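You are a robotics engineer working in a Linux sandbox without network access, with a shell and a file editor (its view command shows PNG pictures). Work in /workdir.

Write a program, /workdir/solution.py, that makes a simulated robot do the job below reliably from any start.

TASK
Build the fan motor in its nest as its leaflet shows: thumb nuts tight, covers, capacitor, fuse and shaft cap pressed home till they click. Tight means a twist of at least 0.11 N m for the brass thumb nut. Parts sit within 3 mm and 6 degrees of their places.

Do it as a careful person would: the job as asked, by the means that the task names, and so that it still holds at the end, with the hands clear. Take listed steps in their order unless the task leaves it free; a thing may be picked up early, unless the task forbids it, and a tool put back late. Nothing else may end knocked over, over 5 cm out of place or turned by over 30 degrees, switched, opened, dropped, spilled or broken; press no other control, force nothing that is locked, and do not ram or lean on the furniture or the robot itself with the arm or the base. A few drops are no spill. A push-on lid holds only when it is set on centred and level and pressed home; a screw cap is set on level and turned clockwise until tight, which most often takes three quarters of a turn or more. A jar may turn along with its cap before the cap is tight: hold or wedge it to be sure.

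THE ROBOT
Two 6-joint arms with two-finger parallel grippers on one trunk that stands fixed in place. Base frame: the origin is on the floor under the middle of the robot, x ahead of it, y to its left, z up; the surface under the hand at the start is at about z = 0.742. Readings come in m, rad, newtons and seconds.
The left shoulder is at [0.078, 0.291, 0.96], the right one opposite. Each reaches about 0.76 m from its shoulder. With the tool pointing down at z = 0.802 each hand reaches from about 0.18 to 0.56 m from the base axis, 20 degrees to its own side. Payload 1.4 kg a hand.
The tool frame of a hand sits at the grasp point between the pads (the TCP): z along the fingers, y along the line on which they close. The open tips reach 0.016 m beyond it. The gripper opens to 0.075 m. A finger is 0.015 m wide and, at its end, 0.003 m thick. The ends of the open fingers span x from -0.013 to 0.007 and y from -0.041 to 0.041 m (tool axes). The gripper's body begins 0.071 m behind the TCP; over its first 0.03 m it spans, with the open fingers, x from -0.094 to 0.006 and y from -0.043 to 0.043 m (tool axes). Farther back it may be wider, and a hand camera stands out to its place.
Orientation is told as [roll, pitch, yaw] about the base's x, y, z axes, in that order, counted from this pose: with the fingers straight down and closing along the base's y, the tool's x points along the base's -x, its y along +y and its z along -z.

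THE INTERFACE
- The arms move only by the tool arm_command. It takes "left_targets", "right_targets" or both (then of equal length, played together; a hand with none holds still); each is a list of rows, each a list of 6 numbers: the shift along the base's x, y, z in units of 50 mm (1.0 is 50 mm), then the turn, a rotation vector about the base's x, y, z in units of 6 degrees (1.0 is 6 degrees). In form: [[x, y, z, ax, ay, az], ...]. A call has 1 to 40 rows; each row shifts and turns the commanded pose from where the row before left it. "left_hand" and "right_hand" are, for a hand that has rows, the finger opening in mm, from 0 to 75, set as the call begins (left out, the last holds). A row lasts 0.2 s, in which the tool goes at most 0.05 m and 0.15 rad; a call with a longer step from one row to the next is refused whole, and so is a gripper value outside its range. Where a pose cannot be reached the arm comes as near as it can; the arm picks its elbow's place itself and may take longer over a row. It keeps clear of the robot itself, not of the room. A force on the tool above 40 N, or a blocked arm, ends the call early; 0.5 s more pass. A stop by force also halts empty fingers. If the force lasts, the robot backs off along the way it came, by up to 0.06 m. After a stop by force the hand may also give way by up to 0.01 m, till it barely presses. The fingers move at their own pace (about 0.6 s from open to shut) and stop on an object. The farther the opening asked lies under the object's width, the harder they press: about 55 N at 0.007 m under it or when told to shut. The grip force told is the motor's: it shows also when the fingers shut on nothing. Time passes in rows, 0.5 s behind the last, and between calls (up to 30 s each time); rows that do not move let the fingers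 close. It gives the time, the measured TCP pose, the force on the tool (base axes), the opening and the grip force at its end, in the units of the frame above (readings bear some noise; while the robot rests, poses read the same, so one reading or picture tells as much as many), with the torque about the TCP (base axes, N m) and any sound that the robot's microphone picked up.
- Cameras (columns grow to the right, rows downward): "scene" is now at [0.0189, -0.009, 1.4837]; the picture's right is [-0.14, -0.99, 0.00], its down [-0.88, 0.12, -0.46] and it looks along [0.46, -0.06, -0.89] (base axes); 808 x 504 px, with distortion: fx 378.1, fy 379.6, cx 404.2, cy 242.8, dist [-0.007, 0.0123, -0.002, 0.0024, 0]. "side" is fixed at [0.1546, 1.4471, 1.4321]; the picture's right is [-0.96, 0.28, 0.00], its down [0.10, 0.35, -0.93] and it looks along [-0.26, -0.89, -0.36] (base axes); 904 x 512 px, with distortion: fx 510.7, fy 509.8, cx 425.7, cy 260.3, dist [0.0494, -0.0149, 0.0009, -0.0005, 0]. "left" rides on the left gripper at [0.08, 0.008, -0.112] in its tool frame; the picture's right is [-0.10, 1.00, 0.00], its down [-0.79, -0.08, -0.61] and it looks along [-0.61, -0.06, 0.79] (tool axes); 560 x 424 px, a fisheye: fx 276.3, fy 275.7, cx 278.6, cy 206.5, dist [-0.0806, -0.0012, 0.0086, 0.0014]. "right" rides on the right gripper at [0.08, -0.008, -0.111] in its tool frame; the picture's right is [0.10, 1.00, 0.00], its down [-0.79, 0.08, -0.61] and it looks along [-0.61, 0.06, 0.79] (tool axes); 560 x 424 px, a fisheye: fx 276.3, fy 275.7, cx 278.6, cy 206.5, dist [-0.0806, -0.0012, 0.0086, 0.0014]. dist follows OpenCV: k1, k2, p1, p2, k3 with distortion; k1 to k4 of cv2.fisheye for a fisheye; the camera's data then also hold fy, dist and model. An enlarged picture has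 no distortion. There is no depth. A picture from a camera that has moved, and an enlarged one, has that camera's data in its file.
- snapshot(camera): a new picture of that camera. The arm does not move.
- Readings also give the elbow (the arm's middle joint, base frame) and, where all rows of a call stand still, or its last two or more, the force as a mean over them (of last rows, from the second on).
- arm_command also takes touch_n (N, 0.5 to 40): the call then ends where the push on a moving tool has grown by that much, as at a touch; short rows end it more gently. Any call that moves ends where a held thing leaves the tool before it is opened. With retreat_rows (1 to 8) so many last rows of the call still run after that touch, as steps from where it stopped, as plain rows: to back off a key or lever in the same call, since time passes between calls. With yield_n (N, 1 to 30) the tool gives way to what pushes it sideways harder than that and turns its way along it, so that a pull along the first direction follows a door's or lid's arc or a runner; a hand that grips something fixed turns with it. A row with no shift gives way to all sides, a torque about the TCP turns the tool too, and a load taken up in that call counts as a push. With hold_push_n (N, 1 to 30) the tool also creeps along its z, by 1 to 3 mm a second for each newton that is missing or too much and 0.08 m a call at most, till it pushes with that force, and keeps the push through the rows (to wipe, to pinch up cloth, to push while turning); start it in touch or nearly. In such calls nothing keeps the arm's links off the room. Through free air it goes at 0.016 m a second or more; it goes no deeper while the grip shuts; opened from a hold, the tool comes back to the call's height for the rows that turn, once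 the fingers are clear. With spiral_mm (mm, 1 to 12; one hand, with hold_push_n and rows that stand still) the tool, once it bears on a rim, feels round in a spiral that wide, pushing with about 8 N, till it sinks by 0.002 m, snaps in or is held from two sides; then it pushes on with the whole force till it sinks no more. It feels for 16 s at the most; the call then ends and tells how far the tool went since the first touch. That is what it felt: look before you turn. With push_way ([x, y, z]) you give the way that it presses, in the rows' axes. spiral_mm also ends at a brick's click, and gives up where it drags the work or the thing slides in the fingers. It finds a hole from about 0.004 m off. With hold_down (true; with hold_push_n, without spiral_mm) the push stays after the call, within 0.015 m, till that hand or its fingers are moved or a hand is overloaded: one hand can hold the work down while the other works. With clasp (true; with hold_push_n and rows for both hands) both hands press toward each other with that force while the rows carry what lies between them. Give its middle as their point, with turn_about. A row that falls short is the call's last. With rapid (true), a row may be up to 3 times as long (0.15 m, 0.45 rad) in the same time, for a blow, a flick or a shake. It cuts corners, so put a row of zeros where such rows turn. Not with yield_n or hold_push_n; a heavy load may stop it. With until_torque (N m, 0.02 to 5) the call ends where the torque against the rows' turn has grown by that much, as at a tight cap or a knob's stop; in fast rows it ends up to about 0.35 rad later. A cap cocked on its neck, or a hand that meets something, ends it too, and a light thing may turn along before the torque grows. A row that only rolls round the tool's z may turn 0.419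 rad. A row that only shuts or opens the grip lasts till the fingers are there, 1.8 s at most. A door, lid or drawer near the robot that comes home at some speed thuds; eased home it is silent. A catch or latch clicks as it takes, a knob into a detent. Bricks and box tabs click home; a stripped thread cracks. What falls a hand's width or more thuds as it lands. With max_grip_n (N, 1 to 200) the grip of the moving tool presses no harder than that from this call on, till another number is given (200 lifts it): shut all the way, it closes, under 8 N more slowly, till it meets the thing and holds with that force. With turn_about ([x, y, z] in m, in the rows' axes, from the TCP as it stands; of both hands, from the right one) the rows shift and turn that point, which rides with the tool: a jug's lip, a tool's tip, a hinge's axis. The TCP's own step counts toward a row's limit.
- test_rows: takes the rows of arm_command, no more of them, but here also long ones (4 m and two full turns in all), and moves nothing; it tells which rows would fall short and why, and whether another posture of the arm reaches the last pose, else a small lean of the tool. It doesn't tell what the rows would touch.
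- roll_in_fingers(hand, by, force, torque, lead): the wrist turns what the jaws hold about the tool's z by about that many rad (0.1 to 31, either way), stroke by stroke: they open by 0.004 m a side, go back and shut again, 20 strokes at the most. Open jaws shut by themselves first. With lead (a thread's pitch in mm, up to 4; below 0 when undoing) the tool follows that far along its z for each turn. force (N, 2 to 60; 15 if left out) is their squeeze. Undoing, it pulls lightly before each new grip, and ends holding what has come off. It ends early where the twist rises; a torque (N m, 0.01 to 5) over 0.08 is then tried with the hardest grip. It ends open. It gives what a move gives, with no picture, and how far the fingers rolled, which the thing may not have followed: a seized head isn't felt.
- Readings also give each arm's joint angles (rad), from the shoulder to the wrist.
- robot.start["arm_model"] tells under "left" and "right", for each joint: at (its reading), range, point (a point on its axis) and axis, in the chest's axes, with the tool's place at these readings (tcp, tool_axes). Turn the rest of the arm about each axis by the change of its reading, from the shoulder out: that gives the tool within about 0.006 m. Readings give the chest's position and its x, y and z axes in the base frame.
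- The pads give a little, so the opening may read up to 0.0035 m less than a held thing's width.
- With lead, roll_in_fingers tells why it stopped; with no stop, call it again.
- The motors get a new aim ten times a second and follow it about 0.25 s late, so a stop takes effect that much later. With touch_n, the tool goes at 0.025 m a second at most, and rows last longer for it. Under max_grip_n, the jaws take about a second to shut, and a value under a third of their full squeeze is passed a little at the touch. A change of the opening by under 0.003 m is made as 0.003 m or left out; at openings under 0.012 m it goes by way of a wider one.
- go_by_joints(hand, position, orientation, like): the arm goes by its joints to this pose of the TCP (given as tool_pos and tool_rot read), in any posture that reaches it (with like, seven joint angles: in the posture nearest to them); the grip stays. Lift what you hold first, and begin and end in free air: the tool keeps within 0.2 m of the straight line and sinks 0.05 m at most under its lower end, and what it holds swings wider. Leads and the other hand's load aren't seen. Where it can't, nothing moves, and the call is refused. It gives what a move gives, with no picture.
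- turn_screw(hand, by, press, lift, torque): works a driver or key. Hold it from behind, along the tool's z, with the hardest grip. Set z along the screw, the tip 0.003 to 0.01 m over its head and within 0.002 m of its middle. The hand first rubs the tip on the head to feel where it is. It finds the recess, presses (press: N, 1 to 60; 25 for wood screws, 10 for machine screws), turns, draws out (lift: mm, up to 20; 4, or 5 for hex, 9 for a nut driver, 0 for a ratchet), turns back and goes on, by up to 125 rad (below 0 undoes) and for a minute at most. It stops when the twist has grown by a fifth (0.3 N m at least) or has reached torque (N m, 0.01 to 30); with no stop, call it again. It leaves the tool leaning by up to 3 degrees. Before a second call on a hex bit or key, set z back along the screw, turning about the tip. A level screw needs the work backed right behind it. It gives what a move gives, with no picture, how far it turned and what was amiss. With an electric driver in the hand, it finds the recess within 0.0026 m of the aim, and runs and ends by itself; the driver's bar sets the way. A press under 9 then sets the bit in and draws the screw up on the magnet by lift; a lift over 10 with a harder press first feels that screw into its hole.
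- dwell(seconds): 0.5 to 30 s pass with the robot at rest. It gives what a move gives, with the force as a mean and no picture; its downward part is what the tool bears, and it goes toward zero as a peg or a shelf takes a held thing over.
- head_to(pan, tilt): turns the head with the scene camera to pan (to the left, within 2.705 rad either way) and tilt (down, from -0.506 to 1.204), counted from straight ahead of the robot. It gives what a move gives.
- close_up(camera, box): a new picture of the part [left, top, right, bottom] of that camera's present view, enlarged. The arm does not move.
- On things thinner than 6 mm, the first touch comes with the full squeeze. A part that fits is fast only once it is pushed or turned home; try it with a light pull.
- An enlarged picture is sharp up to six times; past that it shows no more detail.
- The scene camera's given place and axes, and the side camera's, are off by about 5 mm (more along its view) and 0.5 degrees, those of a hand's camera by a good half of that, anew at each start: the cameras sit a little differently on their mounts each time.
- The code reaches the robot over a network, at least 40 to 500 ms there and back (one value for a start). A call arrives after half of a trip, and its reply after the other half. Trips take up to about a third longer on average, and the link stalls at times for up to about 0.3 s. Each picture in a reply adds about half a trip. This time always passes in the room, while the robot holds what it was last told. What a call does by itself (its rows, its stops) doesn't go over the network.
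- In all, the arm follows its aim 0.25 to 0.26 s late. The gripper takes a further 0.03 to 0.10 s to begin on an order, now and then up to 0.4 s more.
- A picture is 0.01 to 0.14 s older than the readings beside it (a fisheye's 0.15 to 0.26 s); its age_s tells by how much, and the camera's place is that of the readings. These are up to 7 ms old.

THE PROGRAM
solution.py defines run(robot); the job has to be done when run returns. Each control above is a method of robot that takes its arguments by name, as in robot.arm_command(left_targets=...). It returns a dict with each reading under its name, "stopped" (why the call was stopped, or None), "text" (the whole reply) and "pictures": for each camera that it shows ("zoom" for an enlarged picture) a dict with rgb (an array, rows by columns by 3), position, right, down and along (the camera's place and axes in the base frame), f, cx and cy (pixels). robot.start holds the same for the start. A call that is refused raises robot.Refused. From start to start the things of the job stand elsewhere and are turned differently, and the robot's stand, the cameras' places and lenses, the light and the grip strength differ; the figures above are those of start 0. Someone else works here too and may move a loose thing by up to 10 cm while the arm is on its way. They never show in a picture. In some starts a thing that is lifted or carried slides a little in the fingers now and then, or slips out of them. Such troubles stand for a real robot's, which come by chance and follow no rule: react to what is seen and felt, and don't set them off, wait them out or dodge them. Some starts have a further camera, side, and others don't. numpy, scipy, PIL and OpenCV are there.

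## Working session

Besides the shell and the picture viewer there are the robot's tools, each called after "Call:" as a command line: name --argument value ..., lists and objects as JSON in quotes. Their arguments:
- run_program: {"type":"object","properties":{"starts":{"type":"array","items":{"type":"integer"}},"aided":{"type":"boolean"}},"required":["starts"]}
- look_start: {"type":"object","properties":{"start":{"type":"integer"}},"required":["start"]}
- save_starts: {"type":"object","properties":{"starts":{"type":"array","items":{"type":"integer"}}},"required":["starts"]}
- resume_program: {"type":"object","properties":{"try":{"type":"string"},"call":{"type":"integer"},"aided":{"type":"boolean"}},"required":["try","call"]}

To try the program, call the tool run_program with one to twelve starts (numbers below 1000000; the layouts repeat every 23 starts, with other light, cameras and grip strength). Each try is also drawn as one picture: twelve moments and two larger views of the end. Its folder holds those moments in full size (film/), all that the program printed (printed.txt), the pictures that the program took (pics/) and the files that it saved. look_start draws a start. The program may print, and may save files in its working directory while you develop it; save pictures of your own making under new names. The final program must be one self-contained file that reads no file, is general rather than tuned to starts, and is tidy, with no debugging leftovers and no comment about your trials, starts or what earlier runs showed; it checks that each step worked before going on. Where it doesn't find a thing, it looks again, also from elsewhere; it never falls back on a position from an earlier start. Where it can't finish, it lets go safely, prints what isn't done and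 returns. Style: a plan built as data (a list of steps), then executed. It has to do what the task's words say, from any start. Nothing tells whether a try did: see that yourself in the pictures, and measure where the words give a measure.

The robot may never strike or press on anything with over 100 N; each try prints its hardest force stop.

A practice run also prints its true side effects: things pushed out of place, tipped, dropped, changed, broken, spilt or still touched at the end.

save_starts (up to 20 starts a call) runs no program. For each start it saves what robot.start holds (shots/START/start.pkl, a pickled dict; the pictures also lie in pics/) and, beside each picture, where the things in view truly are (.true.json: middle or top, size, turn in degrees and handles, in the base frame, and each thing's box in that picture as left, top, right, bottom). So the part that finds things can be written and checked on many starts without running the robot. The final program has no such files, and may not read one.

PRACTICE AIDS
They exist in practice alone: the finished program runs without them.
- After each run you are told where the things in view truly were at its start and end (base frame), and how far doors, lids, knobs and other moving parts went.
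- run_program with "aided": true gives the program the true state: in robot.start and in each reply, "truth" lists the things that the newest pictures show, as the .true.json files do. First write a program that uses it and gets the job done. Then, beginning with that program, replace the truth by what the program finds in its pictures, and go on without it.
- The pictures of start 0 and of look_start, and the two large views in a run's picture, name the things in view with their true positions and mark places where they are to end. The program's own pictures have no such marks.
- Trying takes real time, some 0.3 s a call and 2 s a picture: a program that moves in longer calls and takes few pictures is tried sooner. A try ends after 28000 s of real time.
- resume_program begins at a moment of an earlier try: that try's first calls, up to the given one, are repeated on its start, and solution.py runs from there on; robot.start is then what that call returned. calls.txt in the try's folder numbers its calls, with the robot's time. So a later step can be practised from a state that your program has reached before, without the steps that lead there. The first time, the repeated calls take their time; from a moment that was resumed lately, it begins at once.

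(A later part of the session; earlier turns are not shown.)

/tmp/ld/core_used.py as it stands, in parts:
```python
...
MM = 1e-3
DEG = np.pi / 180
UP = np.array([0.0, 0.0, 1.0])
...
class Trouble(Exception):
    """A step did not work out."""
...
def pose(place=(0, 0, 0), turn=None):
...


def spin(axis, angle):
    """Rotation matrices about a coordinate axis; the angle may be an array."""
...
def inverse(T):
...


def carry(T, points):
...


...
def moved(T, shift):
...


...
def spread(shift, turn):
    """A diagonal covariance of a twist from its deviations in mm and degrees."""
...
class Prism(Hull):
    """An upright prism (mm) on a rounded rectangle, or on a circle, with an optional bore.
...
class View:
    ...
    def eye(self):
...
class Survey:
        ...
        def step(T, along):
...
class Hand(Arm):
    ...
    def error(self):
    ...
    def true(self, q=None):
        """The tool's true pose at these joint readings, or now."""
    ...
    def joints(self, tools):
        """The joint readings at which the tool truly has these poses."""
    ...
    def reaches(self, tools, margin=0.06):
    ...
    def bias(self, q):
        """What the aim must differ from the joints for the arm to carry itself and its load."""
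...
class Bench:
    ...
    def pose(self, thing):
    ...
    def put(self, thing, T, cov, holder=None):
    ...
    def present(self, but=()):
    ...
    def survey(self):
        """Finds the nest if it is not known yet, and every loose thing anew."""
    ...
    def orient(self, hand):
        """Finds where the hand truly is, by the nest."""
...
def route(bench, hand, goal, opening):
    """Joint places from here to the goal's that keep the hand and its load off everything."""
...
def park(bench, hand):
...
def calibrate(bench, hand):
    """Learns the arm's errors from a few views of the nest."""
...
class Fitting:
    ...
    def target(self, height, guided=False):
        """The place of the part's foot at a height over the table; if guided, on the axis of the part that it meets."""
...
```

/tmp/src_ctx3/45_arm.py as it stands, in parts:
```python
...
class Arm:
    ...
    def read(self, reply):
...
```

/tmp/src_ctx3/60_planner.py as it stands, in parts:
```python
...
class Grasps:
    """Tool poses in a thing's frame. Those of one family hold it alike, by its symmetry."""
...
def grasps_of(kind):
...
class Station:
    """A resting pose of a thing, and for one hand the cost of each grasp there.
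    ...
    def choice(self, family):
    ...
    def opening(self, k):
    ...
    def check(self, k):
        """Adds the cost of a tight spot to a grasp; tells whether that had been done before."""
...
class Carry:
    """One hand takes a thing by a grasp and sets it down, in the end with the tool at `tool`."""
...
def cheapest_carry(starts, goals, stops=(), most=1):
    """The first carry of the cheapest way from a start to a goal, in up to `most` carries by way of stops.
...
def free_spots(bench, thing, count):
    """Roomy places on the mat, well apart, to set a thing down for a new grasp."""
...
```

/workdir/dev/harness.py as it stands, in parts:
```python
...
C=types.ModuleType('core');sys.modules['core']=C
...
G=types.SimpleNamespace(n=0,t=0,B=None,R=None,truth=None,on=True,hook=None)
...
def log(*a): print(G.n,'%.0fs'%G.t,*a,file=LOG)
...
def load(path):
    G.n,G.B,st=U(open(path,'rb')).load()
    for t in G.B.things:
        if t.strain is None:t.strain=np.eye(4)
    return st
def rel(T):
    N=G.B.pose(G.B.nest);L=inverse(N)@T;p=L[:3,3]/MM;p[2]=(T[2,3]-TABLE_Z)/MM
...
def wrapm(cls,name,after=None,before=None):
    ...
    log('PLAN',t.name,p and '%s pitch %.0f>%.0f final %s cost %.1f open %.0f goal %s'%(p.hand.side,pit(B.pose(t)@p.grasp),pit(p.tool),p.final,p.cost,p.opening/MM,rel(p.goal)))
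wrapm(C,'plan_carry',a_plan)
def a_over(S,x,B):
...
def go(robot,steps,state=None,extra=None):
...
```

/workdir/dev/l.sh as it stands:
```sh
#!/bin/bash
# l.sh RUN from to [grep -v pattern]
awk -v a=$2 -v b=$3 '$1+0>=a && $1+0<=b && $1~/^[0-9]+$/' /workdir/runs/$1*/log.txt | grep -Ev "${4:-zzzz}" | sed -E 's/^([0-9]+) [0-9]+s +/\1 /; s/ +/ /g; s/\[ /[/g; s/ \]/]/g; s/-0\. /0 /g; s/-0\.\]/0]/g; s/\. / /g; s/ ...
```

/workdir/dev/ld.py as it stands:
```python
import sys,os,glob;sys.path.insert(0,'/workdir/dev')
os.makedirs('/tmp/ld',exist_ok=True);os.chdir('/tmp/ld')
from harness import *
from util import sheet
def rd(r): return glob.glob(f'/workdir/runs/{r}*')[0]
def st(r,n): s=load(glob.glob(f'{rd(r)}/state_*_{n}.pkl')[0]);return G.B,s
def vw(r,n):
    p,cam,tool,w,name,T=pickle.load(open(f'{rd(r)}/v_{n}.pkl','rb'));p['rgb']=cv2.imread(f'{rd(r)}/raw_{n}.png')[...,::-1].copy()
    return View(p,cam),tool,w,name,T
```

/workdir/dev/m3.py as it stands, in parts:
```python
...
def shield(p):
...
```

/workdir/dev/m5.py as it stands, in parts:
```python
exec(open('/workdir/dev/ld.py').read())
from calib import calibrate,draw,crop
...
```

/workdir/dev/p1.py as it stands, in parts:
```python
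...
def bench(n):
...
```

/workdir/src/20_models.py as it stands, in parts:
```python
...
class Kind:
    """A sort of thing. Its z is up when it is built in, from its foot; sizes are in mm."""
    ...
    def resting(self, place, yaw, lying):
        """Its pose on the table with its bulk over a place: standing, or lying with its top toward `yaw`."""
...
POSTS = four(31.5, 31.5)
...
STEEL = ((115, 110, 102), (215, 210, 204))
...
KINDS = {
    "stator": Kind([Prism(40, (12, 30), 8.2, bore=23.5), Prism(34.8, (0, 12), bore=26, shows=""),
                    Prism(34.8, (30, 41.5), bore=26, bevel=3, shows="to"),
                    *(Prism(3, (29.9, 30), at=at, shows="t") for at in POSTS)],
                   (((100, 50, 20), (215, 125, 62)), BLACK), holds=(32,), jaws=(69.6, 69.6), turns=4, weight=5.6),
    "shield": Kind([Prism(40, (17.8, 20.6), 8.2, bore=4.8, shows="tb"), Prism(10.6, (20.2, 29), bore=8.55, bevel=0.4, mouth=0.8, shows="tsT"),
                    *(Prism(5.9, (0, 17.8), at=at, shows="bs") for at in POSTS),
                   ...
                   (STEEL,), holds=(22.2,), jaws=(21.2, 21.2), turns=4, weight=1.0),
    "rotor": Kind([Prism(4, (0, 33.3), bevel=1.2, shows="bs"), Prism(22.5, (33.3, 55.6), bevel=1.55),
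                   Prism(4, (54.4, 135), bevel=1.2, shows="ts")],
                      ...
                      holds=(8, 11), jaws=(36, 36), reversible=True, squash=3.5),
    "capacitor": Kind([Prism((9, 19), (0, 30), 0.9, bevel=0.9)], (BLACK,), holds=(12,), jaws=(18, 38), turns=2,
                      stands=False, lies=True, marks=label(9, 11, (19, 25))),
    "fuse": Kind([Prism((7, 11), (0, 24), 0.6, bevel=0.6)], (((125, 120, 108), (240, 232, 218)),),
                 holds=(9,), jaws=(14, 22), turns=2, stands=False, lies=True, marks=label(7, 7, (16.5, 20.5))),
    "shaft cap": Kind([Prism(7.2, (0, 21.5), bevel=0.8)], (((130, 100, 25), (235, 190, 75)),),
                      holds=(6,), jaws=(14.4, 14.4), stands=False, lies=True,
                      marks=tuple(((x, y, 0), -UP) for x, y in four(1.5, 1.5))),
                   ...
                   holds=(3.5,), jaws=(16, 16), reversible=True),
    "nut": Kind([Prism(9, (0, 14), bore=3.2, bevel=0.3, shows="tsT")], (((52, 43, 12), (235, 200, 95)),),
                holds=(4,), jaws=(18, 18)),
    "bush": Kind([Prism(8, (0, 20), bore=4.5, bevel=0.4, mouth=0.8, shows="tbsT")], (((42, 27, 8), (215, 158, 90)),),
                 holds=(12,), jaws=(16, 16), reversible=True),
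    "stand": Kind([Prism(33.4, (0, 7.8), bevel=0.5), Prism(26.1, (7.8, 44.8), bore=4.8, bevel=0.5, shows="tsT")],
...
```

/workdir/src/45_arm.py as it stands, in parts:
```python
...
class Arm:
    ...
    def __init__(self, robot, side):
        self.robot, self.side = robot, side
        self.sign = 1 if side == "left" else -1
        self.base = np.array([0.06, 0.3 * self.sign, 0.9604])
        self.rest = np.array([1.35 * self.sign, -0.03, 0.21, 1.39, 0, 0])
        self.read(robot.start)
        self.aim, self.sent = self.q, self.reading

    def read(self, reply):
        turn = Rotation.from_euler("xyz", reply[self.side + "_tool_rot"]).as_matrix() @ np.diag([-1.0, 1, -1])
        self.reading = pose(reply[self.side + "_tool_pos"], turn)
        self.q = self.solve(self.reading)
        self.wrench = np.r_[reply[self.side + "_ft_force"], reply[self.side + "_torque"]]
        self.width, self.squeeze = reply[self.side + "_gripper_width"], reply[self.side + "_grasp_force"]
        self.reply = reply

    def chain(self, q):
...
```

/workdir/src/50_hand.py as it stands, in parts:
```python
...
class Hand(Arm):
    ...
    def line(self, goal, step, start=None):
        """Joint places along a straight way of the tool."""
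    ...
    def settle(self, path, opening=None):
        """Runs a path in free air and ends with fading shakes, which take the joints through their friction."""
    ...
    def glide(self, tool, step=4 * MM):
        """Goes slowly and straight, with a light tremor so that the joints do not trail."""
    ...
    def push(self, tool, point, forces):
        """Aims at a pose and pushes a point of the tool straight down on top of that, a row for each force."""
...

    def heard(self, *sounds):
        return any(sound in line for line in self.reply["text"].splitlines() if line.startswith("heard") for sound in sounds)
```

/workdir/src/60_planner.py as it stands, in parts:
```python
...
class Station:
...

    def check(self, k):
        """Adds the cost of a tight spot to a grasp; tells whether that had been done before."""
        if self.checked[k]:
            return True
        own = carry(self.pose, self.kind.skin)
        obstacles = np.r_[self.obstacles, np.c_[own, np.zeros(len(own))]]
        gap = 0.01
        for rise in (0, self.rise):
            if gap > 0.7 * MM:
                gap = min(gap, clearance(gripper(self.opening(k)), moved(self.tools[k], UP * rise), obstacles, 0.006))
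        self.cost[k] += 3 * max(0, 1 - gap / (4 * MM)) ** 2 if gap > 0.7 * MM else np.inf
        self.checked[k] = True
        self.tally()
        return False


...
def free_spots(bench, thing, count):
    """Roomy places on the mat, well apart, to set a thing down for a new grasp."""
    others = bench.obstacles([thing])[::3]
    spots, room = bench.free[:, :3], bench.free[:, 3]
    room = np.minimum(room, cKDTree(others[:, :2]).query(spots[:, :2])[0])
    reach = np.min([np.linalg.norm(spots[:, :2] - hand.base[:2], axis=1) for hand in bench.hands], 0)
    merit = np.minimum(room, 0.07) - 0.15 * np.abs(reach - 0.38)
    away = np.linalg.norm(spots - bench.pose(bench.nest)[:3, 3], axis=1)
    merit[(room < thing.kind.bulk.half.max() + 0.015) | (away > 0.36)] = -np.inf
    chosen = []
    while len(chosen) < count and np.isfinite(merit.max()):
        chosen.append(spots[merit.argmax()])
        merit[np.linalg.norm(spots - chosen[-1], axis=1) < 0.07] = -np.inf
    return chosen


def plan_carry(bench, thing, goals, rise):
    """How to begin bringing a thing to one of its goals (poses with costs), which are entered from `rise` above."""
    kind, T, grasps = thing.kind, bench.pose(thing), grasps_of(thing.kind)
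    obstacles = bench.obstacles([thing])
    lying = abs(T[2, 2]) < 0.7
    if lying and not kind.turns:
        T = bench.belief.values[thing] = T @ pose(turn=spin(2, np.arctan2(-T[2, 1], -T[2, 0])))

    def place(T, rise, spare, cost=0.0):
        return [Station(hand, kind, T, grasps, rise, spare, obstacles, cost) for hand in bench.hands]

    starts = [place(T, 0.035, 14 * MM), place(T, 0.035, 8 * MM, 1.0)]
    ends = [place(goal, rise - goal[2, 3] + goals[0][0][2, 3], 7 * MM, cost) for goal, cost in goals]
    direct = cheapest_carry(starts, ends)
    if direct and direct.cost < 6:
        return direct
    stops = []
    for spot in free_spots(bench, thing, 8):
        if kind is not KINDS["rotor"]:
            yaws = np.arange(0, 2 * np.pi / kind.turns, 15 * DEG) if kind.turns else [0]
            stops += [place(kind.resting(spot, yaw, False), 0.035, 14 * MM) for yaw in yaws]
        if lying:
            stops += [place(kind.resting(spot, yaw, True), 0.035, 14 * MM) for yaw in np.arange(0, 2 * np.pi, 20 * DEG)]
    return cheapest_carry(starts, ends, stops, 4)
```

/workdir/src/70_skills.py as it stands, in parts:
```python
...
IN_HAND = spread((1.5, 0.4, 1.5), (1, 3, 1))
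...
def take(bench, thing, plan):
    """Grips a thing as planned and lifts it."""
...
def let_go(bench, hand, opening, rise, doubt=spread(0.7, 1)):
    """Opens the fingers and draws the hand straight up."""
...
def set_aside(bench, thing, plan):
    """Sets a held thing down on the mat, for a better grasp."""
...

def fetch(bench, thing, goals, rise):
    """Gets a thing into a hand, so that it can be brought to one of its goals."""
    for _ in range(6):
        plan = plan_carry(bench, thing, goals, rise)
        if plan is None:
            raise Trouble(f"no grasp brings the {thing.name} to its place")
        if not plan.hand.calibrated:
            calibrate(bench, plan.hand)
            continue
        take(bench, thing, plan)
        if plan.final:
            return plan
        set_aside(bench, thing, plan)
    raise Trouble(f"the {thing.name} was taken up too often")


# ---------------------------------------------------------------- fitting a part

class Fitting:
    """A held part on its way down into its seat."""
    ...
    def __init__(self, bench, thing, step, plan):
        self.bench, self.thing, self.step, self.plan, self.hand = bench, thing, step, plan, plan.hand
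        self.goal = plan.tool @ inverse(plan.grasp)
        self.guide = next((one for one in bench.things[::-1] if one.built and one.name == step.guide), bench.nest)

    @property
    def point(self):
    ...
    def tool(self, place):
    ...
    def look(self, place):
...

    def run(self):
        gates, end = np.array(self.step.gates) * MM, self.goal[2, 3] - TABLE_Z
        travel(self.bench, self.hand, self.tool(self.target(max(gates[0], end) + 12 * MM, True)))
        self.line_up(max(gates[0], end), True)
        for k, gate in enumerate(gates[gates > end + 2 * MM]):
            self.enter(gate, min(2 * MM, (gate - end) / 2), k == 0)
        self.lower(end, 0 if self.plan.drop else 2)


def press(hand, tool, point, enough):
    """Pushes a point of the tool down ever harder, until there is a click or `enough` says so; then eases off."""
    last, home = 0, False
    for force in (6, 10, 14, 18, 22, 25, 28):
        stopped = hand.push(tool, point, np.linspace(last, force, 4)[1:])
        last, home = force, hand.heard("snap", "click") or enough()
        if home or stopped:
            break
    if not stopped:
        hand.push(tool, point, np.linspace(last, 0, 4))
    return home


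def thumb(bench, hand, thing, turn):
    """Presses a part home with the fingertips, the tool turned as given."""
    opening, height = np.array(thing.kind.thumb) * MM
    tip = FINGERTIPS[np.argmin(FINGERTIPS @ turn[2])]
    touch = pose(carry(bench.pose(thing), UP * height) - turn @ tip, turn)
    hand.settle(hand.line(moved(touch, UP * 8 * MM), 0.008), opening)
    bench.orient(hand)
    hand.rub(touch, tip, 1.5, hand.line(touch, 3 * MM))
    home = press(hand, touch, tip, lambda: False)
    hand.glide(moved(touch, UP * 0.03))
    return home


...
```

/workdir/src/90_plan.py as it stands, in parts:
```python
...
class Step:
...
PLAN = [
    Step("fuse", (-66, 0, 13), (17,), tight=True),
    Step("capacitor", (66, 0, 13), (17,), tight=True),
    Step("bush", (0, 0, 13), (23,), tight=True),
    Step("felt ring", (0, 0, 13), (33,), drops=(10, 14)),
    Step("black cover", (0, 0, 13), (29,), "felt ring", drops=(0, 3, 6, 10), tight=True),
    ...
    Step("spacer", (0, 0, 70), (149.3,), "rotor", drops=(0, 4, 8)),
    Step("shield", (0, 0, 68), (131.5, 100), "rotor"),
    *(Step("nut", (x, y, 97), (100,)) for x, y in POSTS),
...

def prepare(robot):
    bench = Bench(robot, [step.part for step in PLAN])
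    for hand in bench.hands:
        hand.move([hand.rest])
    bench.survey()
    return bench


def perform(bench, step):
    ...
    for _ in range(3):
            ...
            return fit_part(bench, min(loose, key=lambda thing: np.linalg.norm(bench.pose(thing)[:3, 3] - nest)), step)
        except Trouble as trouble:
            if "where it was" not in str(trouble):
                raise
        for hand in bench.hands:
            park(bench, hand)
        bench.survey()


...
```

View /workdir/pics/a.png

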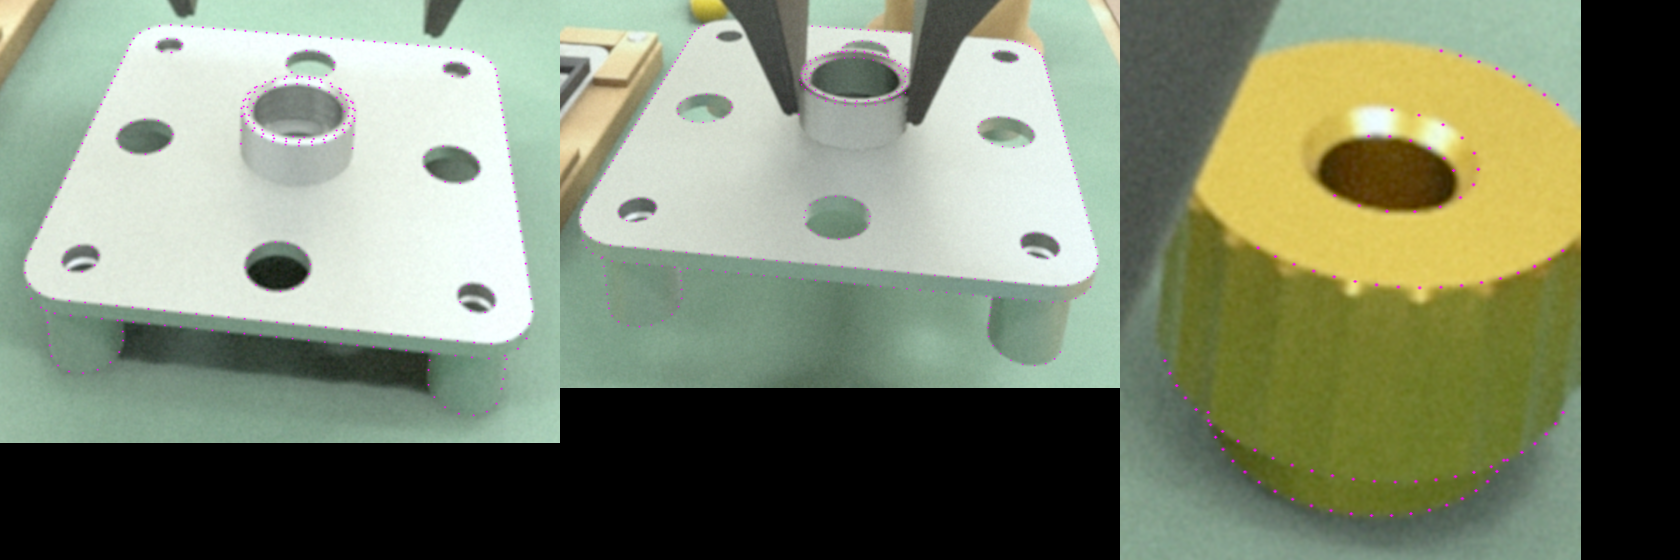

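```bash
cd /workdir
python - <<'E'
p='src/20_models.py';s=open(p).read()
a=s.index('    "shield": Kind(');b=s.index('    "rotor": Kind(')
s=s[:a]+'''    "shield": Kind([Prism(40, (15.8, 18.8), 8.2, bore=4.8, shows="tb"),
                    Prism(10.55, (18.4, 28.7), bore=8.55, bevel=0.4, mouth=0.8, shows="tsT"),
                    *(Prism(6, (0, 15.8), at=at, bore=2.9, shows="bs") for at in POSTS),
                    *(Prism(2.85, (18.7, 18.8), at=at, shows="t") for at in POSTS),
                    *(Prism(5.2, (18.7, 18.8), at=at, shows="t") for at in ((29, 0), (0, 29), (-29, 0), (0, -29)))],
                   (STEEL,), holds=(20.3,), jaws=(21.1, 21.1), turns=4, weight=0.7),
'''+s[b:]
s=s.replace('Kind([Prism(9, (0, 14), bore=3.2, bevel=0.3, shows="tsT")], (((52, 43, 12), (235, 200, 95)),),\n                holds=(4,)','Kind([Prism(9, (3.8, 14), bore=2.9, mouth=0.8, shows="tbsT"), Prism(6.6, (0, 3.8), bore=2.9, shows="bs")],\n                (((52, 43, 12), (235, 200, 95)),), holds=(4,)')
s=s.replace('holds=(12,), jaws=(18, 38), turns=2,','holds=(12,), jaws=(18, 38), turns=2, thumb=(0, 30),').replace('holds=(9,), jaws=(14, 22), turns=2,','holds=(9,), jaws=(14, 22), turns=2, thumb=(0, 24),').replace('holds=(6,), jaws=(14.4, 14.4),','holds=(6,), jaws=(14.4, 14.4), thumb=(0, 21.5),').replace('holds=(12,), jaws=(16, 16), reversible=True','holds=(12,), jaws=(16, 16), thumb=(10, 20), reversible=True')
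open(p,'w').write(s)

p='src/45_arm.py';s=open(p).read()
s=s.replace('''        self.read(robot.start)
''','''        self.sounds = ""
        self.read(robot.start)
''').replace('''        self.reply = reply
''','''        self.sounds += "".join(line for line in reply["text"].splitlines() if line.startswith("heard"))
        self.reply = reply
''')
s=s.replace('in reply["text"].splitlines()','in reply.get("text", "").splitlines()')
open(p,'w').write(s)
p='src/50_hand.py';s=open(p).read()
a=s.index('    def heard(')
s=s[:a]+'''    def clicked(self):
        return "snap" in self.sounds or "click" in self.sounds
'''
open(p,'w').write(s)

p='src/60_planner.py';s=open(p).read()
s=s.replace('''    def check(self, k):
        """Adds the cost of a tight spot to a grasp; tells whether that had been done before."""''','''    def check(self, k, least=0.7 * MM):
        """Adds the cost of a tight spot to a grasp; tells whether that had been done before."""''').replace('if gap > 0.7 * MM:','if gap > least:').replace('** 2 if gap > 0.7 * MM else','** 2 if gap > least else')
a=s.index('def plan_carry(')
s=s[:a]+'''def resting_places(bench, thing, lying):
    """Poses on the mat in which a thing can be set down; lying ones too if asked."""
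    kind, places = thing.kind, []
    for spot in free_spots(bench, thing, 8):
        if kind is not KINDS["rotor"]:
            yaws = np.arange(0, 2 * np.pi / kind.turns, 15 * DEG) if kind.turns else [0]
            places += [kind.resting(spot, yaw, False) for yaw in yaws]
        if lying:
            places += [kind.resting(spot, yaw, True) for yaw in np.arange(0, 2 * np.pi, 20 * DEG)]
    return places


def plan_carry(bench, thing, goals):
    """How to begin bringing a thing to one of its goals: poses, each with the way down to it and a cost."""
    kind, T, grasps = thing.kind, bench.pose(thing), grasps_of(thing.kind)
    obstacles = bench.obstacles([thing])
    if kind.reversible and T[2, 2] < 0:
        T = bench.belief.values[thing] = T @ pose(UP * kind.height, spin(0, np.pi))
    if abs(T[2, 2]) < 0.7 and not kind.turns:
        T = bench.belief.values[thing] = T @ pose(turn=spin(2, np.arctan2(-T[2, 1], -T[2, 0])))

    def place(T, rise, spare, cost=0.0):
        return [Station(hand, kind, T, grasps, rise, spare, obstacles, cost) for hand in bench.hands]

    starts = [place(T, 0.035, 14 * MM), place(T, 0.035, 8 * MM, 1.0)]
    ends = [place(goal, rise, 7 * MM, cost) for goal, rise, cost in goals]
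    direct = cheapest_carry(starts, ends)
    if direct and direct.cost < 6:
        return direct
    stops = [place(rest, 0.035, 14 * MM) for rest in resting_places(bench, thing, T[2, 2] < 0.7)]
    return cheapest_carry(starts, ends, stops, 4)


def plan_held(bench, thing, goals=()):
    """Where a thing can go as it now sits in the fingers: to one of its goals, or else onto the mat."""
    hand, kind, obstacles = thing.holder, thing.kind, bench.obstacles()
    count = kind.turns or 24
    tools = np.array([pose(turn=spin(2, 2 * np.pi * k / count)) for k in range(count)]) @ inverse(bench.belief[thing])
    grasps = Grasps(tools, np.zeros(count, int), np.full(count, hand.width + MM), np.zeros(count))
    mat = ((rest, 0.035, 3.0 * (rest[2, 2] < 0.7)) for rest in resting_places(bench, thing, True))
    for places, final in ((goals, True), (mat, False)):
        stations = [Station(hand, kind, T, grasps, rise, 6 * MM, obstacles, cost) for T, rise, cost in places]
        while stations and np.isfinite((best := min(stations, key=lambda one: one.best[0])).best[0]):
            k = best.choice(0)
            if best.check(k, -1.5 * MM):
                return Carry(hand, tools[best.index[k]], grasps.width[0], best.opening(k), best.pose, best.tools[k],
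                             final, best.best[0])
    raise Trouble(f"there is no place to put the {thing.name}")
'''
s=s.replace("self.kind.skin)\n        obstacles = np.r_[self.obstacles, np.c_[own, np.zeros(len(own))]]","self.kind.skin)\n        obstacles = np.r_[self.obstacles, np.c_[own, np.zeros(len(own))]]")
s=s.replace("    merit[(room < thing.kind.bulk.half.max() + 0.015)","    merit[(room < thing.kind.radius * 0.8 + 0.015)")
open(p,'w').write(s)

p='src/70_skills.py';s=open(p).read()
a=s.index('def fetch(');b=s.index('# ---------------------------------------------------------------- fitting a part')
s=s[:a]+'''def fetch(bench, thing, goals):
    """Gets a thing into a hand, so that it can be brought to one of its goals."""
    for _ in range(7):
        plan = plan_carry(bench, thing, goals)
        if plan is None:
            raise Trouble(f"no grasp brings the {thing.name} to its place")
        if not plan.hand.calibrated:
            calibrate(bench, plan.hand)
            continue
        take(bench, thing, plan)
        if plan.final:
            plan = plan_held(bench, thing, goals)
        if plan.final:
            return plan
        set_aside(bench, thing, plan)
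    raise Trouble(f"the {thing.name} was taken up too often")


def recover(bench):
    """Frees both hands, takes them out of the way and looks at the table anew."""
    for thing in bench.present():
        hand = thing.holder
        if hand and hand.width > min(thing.kind.jaws) * MM / 2:
            set_aside(bench, thing, plan_held(bench, thing))
        elif hand:
            thing.holder, thing.lost, hand.burden = None, True, None
    for hand in bench.hands:
        park(bench, hand)
    bench.survey()


'''+s[b:]
s=s.replace('''        self.goal = plan.tool @ inverse(plan.grasp)
''','''        self.goal = plan.tool @ inverse(plan.grasp)
        self.seat = pose(carry(bench.pose(bench.nest), np.array(step.seat) * MM), self.goal[:3, :3])
        self.drops = self.goal[2, 3] > self.seat[2, 3] + MM
''').replace('0 if self.plan.drop else 2','0 if self.drops else 2')
s=s.replace('''def press(hand, tool, point, enough):
    """Pushes a point of the tool down ever harder, until there is a click or `enough` says so; then eases off."""
    last, home = 0, False
    for force in (6, 10, 14, 18, 22, 25, 28):
        stopped = hand.push(tool, point, np.linspace(last, force, 4)[1:])
        last, home = force, hand.heard("snap", "click") or enough()
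        if home or stopped:
            break
    if not stopped:
        hand.push(tool, point, np.linspace(last, 0, 4))
    return home
''','''def press(hand, tool, point, most):
    """Pushes a point of the tool down ever harder, until there is a click; then eases off."""
    force = 0
    while force < most and not hand.clicked():
        if hand.push(tool, point, np.linspace(force, force + 4, 4)[1:]):
            return
        force += 4
    hand.push(tool, point, np.linspace(force, 0, 4))
''')
a=s.index('    home = press(hand, touch')
s=s[:a]+'''    press(hand, touch, tip, 28)
    hand.glide(moved(touch, UP * 0.025))


def inspect(bench, hand, thing, seat):
    """Looks at a part that was let go; tells how far over its seat it is, if it is upright over it."""
    hand.settle([hand.q])
    bench.orient(hand)
    bench.put(thing, seat, spread((0.8, 0.8, 2), (2, 2, 1)))
    if not bench.look(hand, thing, doubt=spread(3, 6)):
        raise Trouble(f"the {thing.name} is not in its seat")
    return (bench.pose(thing) - seat)[2, 3]


def goals_of(bench, step):
    seat = bench.pose(bench.nest) @ pose(np.array(step.seat) * MM)
    return [(moved(seat, UP * drop * MM), (step.gates[0] - step.seat[2] - drop + 14) * MM, drop / 3) for drop in step.drops]


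def fit_part(bench, thing, step):
    plan = fetch(bench, thing, goals_of(bench, step))
    hand = plan.hand
    hand.sounds = ""
    fitting = Fitting(bench, thing, step, plan)
    fitting.run()
    if step.tight and not fitting.drops:
        press(hand, fitting.tool(fitting.seat[:3, 3]), fitting.point, 24)
    let_go(bench, hand, min(plan.width + 7 * MM, 75 * MM), 0.025)
    for _ in range(3):
        over = inspect(bench, hand, thing, fitting.seat)
        if not step.tight or hand.clicked() or step.part == "bush" and over < 1.5 * MM:
            thing.built = True
            return
        thumb(bench, hand, thing, plan.tool[:3, :3])
    raise Trouble(f"the {thing.name} does not go home")
'''
open(p,'w').write(s)
p='src/90_plan.py';s=open(p).read()
a=s.index('    Step("shield"');b=s.index(']\n\n\ndef prepare')
s=s[:a]+'''    Step("shield", (0, 0, 68), (133.5, 100), "rotor"),
    *(Step("nut", (x, y, 97), (100,)) for x, y in POSTS),
    Step("bush", (0, 0, 86.8), (149.3, 96.7), "rotor", tight=True),
    Step("felt ring", (0, 0, 86.8), (149.3, 106.8), "rotor", drops=(10, 14)),
    Step("blue cover", (0, 0, 86.8), (128.8, 102.8), "rotor", drops=(0, 3, 6, 10), tight=True),
    Step("shaft cap", (0, 0, 130.5), (149.3,), "rotor", tight=True),
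'''+s[b:]
a=s.index('        except Trouble as trouble');b=s.index('def run(')
s=s[:a]+'''        except Trouble as trouble:
            print(trouble)
            recover(bench)
    raise Trouble(f"the {step.part} is not fitted")


'''+s[b:]
open(p,'w').write(s)
p='dev/harness.py';s=open(p).read()
s=s.replace("wrapm(C,'plan_carry',a_plan)","wrapm(C,'plan_carry',a_plan);wrapm(C,'plan_held',a_plan)\nC.print=lambda *a:log('PRINT',*a)")
s=s.replace("        if t.strain is None:t.strain=np.eye(4)\n","        if t.strain is None:t.strain=np.eye(4)\n    for h in G.B.hands:h.__dict__.setdefault('sounds','')\n")
open(p,'w').write(s)
E
python dev/build.py; cat > /tmp/c.py <<'E'
exec(open('/workdir/dev/ld.py').read())
B,_=st('017_start0',235);G.k=0
t=next(t for t in B.things if t.name=='shield');t0=time.time()
p=plan_carry(B,t,goals_of(B,PLAN[9]));B.put(t,inverse(p.grasp),IN_HAND,p.hand);p.hand.width=.02
plan_held(B,t,goals_of(B,PLAN[9]));plan_held(B,t);print(open('log.txt').read(),time.time()-t0)
E
python /tmp/c.py; cat > solution.py <<'E'
import sys;sys.path.insert(0,'/workdir/dev')
from harness import *
def run(robot): go(robot,range(9,11),('017_start0',235))
E
```

```text
 0.36905503273010254
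```

Call:
resume_program --try "017_start0" --call 235

```text
start 0: the program ran to its end; ended at 552 s after 17 calls; force stops 0; side effects: mo shield is still touched; picture: runs/018_start0/film.png
truly, at the start (base frame, m): stator middle [0.415, 0.197, 0.763], turned 93.0 degrees; rotor middle [0.228, -0.089, 0.809], turned 179.0 degrees; front motor shield middle [0.378, -0.149, 0.756], turned -91.0 degrees; bronze bush middle [0.33, 0.227, 0.752], turned -24.0 degrees; felt ring middle [0.327, 0.165, 0.75], turned 34.0 degrees; red spacer middle [0.456, -0.113, 0.748], turned -16.0 degrees; bronze bush middle [0.535, 0.214, 0.752], turned -158.0 degrees; felt ring middle [0.258, 0.174, 0.75], turned -10.0 degrees; red spacer middle [0.49, 0.253, 0.748], turned -175.0 degrees; brass thumb nut middle [0.524, 0.01, 0.749], turned 156.0 degrees; brass thumb nut middle [0.532, -0.271, 0.749], turned -44.0 degrees; brass thumb nut middle [0.5, -0.114, 0.749], turned 82.0 degrees; brass thumb nut middle [0.311, -0.07, 0.749], turned 128.0 degrees; black bearing cover middle [0.31, 0.086, 0.754], turned -167.0 degrees; blue bearing cover middle [0.259, -0.18, 0.754], turned 12.0 degrees; black capacitor middle [0.289, 0.002, 0.751], turned 65.0 degrees
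truly, at the end (base frame, m): stator middle [0.439, 0.017, 0.801], turned 90.0 degrees; rotor middle [0.438, 0.017, 0.824], turned 175.0 degrees; front motor shield middle [0.294, 0.1, 0.767], turned -58.0 degrees; bronze bush middle [0.33, 0.227, 0.752], turned -24.0 degrees; red spacer middle [0.439, 0.017, 0.784], turned -112.0 degrees; felt ring middle [0.258, 0.174, 0.75], turned -10.0 degrees; red spacer middle [0.439, 0.017, 0.817], turned -164.0 degrees; brass thumb nut middle [0.524, 0.01, 0.749], turned 156.0 degrees; brass thumb nut middle [0.532, -0.271, 0.749], turned -44.0 degrees; brass thumb nut middle [0.5, -0.114, 0.749], turned 82.0 degrees; brass thumb nut middle [0.311, -0.07, 0.749], turned 128.0 degrees; black bearing cover middle [0.439, 0.017, 0.768], turned 150.0 degrees; blue bearing cover middle [0.259, -0.18, 0.754], turned 12.0 degrees; black capacitor middle [0.289, 0.002, 0.751], turned 65.0 degrees; white thermal fuse middle [0.413, -0.262, 0.749], turned -53.0 degrees; yellow shaft cap middle [0.539, -0.081, 0.75], turned -162.0 degrees
FAIL at call 252 Trouble('the shield is not in the fingers')
```

```bash
cd /workdir; dev/l.sh 018_start0 235 260 'nudge'; tail -12 runs/018_start0/log.txt | cut -c1-160; ls runs/018_start0/look*
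```

```text
235 ==== STEP 9 shield
235 PLAN shield right pitch 28>28 final True cost 3.3 open 35 goal at [0 0 68] tilt [0 0] yaw 0.0
236 l travel.park 32 tcp [105.6 528.9 1003.1] F [0.7 -0.7 -0.3] w23.5 g0
237 r travel.settle 35 tcp [365 -147.9 813.9] F [0.9 -0.2 -0.3] w35.4 g0
238 see shield ok sup 0.85 n357 d [-0.1 2.7 -1.3] [-0.3 0.6 -0.2] at [164.6 -62.5 0.2] tilt [-0.3 0.1] yaw 89.0
239 r take.settle 16 tcp [361.9 -145.4 809.1] F [-0.1 -0.1 0.1] w35.4 g0
240 see shield ok sup 0.84 n350 d [0 -0.1 -0.2] [-0.1 0.1 -0.1] at [164.6 -62.4 0.2] tilt [-0.3 0.1] yaw 88.9
241 r take.glide 10 tcp [377.3 -148.6 779.4] F [-1.2 -1 -0.4] w35.4 g0
244 r take.grip 2 tcp [378.8 -147.3 779.1] F [-0.4 0.1 0] w20.0 g55
245 r take.settle 20 at [165.2 -60.5 34.1] tilt [-0.4 0.1] yaw 88.8 F [0.2 0.3 -1.1] w20.0 g55
246 see shield ok sup 0.82 n397 d [0.6 -0.1 -0.2] [-0.1 -0.1 -0.1] at [165.3 -59.9 33.9] tilt [-0.5 0.1] yaw 88.7
246 PLAN shield right pitch 27>28 final True cost 1.0 open 27 goal at [0 0 68] tilt [0 0] yaw 0.0
247 r travel.settle 36 at [-32.2 23.7 117.6] tilt [12.9 -6.7] yaw 18.0 F [-1.3 -0.2 1.9] w20.0 g55
248 see nest NO sup 0.37 n370 d [0.7 0.8 2] [0.3 0.4 0] 
249 see nest NO sup 0.38 n369 d [0.8 0.7 2] [0.5 0.5 0] 
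249 PRINT the hand's camera does not find the nest
249 PLAN shield right pitch 17>28 final False cost 0.9 open 27 goal at [-142.9 -95.9 0] tilt [0 0] yaw 149.8
251 r travel.settle 46 at [-80.4 -154.2 14.9] tilt [-10.1 15.6] yaw 134.0 F [0.7 0.3 -0.1] w20.0 g55
252 see shield NO sup 0.20 n395 d [1.2 0.6 1.4] [1.2 0 2.7] at [-80.4 -154.2 14.9] tilt [-10.1 15.6] yaw 134.0
252 see shield NO sup 0.20 n400 d [1.1 0.5 1.5] [1.1 0.2 2.9] at [-80.4 -154.2 14.9] tilt [-10.1 15.6] yaw 134.0
252 Traceback (most recent call last):
    recover(bench)
    ~~~~~~~^^^^^^^
  File "/workdir/runs/018_start0/core_used.py", line 1604, in recover
    set_aside(bench, thing, plan_held(bench, thing))
    ~~~~~~~~~^^^^^^^^^^^^^^^^^^^^^^^^^^^^^^^^^^^^^^^
  File "/workdir/runs/018_start0/core_used.py", line 1574, in set_aside
    check_hold(bench, hand, thing)
    ~~~~~~~~~~^^^^^^^^^^^^^^^^^^^^
  File "/workdir/runs/018_start0/core_used.py", line 1554, in check_hold
    raise Trouble(f"the {thing.name} is not in the fingers")
core.Trouble: the shield is not in the fingers

runs/018_start0/look_238.jpg
runs/018_start0/look_240.jpg
runs/018_start0/look_246.jpg
runs/018_start0/look_248.jpg
runs/018_start0/look_249.jpg
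runs/018_start0/look_252.jpg
```

```bash
cd /workdir; cat > /tmp/c.py <<'E'
exec(open('/workdir/dev/ld.py').read())
np.set_printoptions(precision=2,suppress=True)
B,(t,p)=st('018_start0',246);h=p.hand
F=Fitting(B,t,PLAN[9],p);T=F.tool(F.target(.1455,True));q=h.joints(T)
print(h.q,q,h.reaches(T),h.error(),h.trim,h.bias(q));print(C.rel if 0 else rel(h.true(q)@B.belief[t]),rel(T@B.belief[t]))
path=route(B,h,q,None);print(path[::2])
E
python /tmp/c.py; python dev/v.py 018_start0 560 246 248 252
```

```text
[ 0.51  0.29  0.66  0.19 -0.24  0.45] [ 0.76  1.13 -1.17  1.96 -0.35  2.37] False [-0.03 -0.    0.   -0.    0.    0.01] [-0.01  0.   -0.    0.    0.01  0.  ] [-0.01 -0.   -0.01  0.01  0.01  0.  ]
at [ 33.49 -35.13 126.73] tilt [-0.  0.] yaw 0.0 at [ -0.17   0.89 145.5 ] tilt [-0.  0.] yaw 0.0
[[ 0.51  0.24  0.69  0.22 -0.24  0.45]
 [ 0.52  0.08  0.76  0.3  -0.24  0.46]
 [ 0.53 -0.22  0.91  0.46 -0.25  0.48]
 [ 0.58 -0.09  0.73  0.65 -0.27  0.76]
 [ 0.63  0.05  0.53  0.85 -0.29  1.04]
 [ 0.68  0.2   0.33  1.04 -0.3   1.34]
 [ 0.72  0.35  0.14  1.24 -0.32  1.63]
 [ 0.77  0.5  -0.07  1.43 -0.34  1.93]
 [ 0.78  0.75 -0.5   1.66 -0.35  2.14]
 [ 0.77  1.01 -0.96  1.86 -0.35  2.3 ]
 [ 0.76  1.13 -1.17  1.96 -0.35  2.37]]
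```

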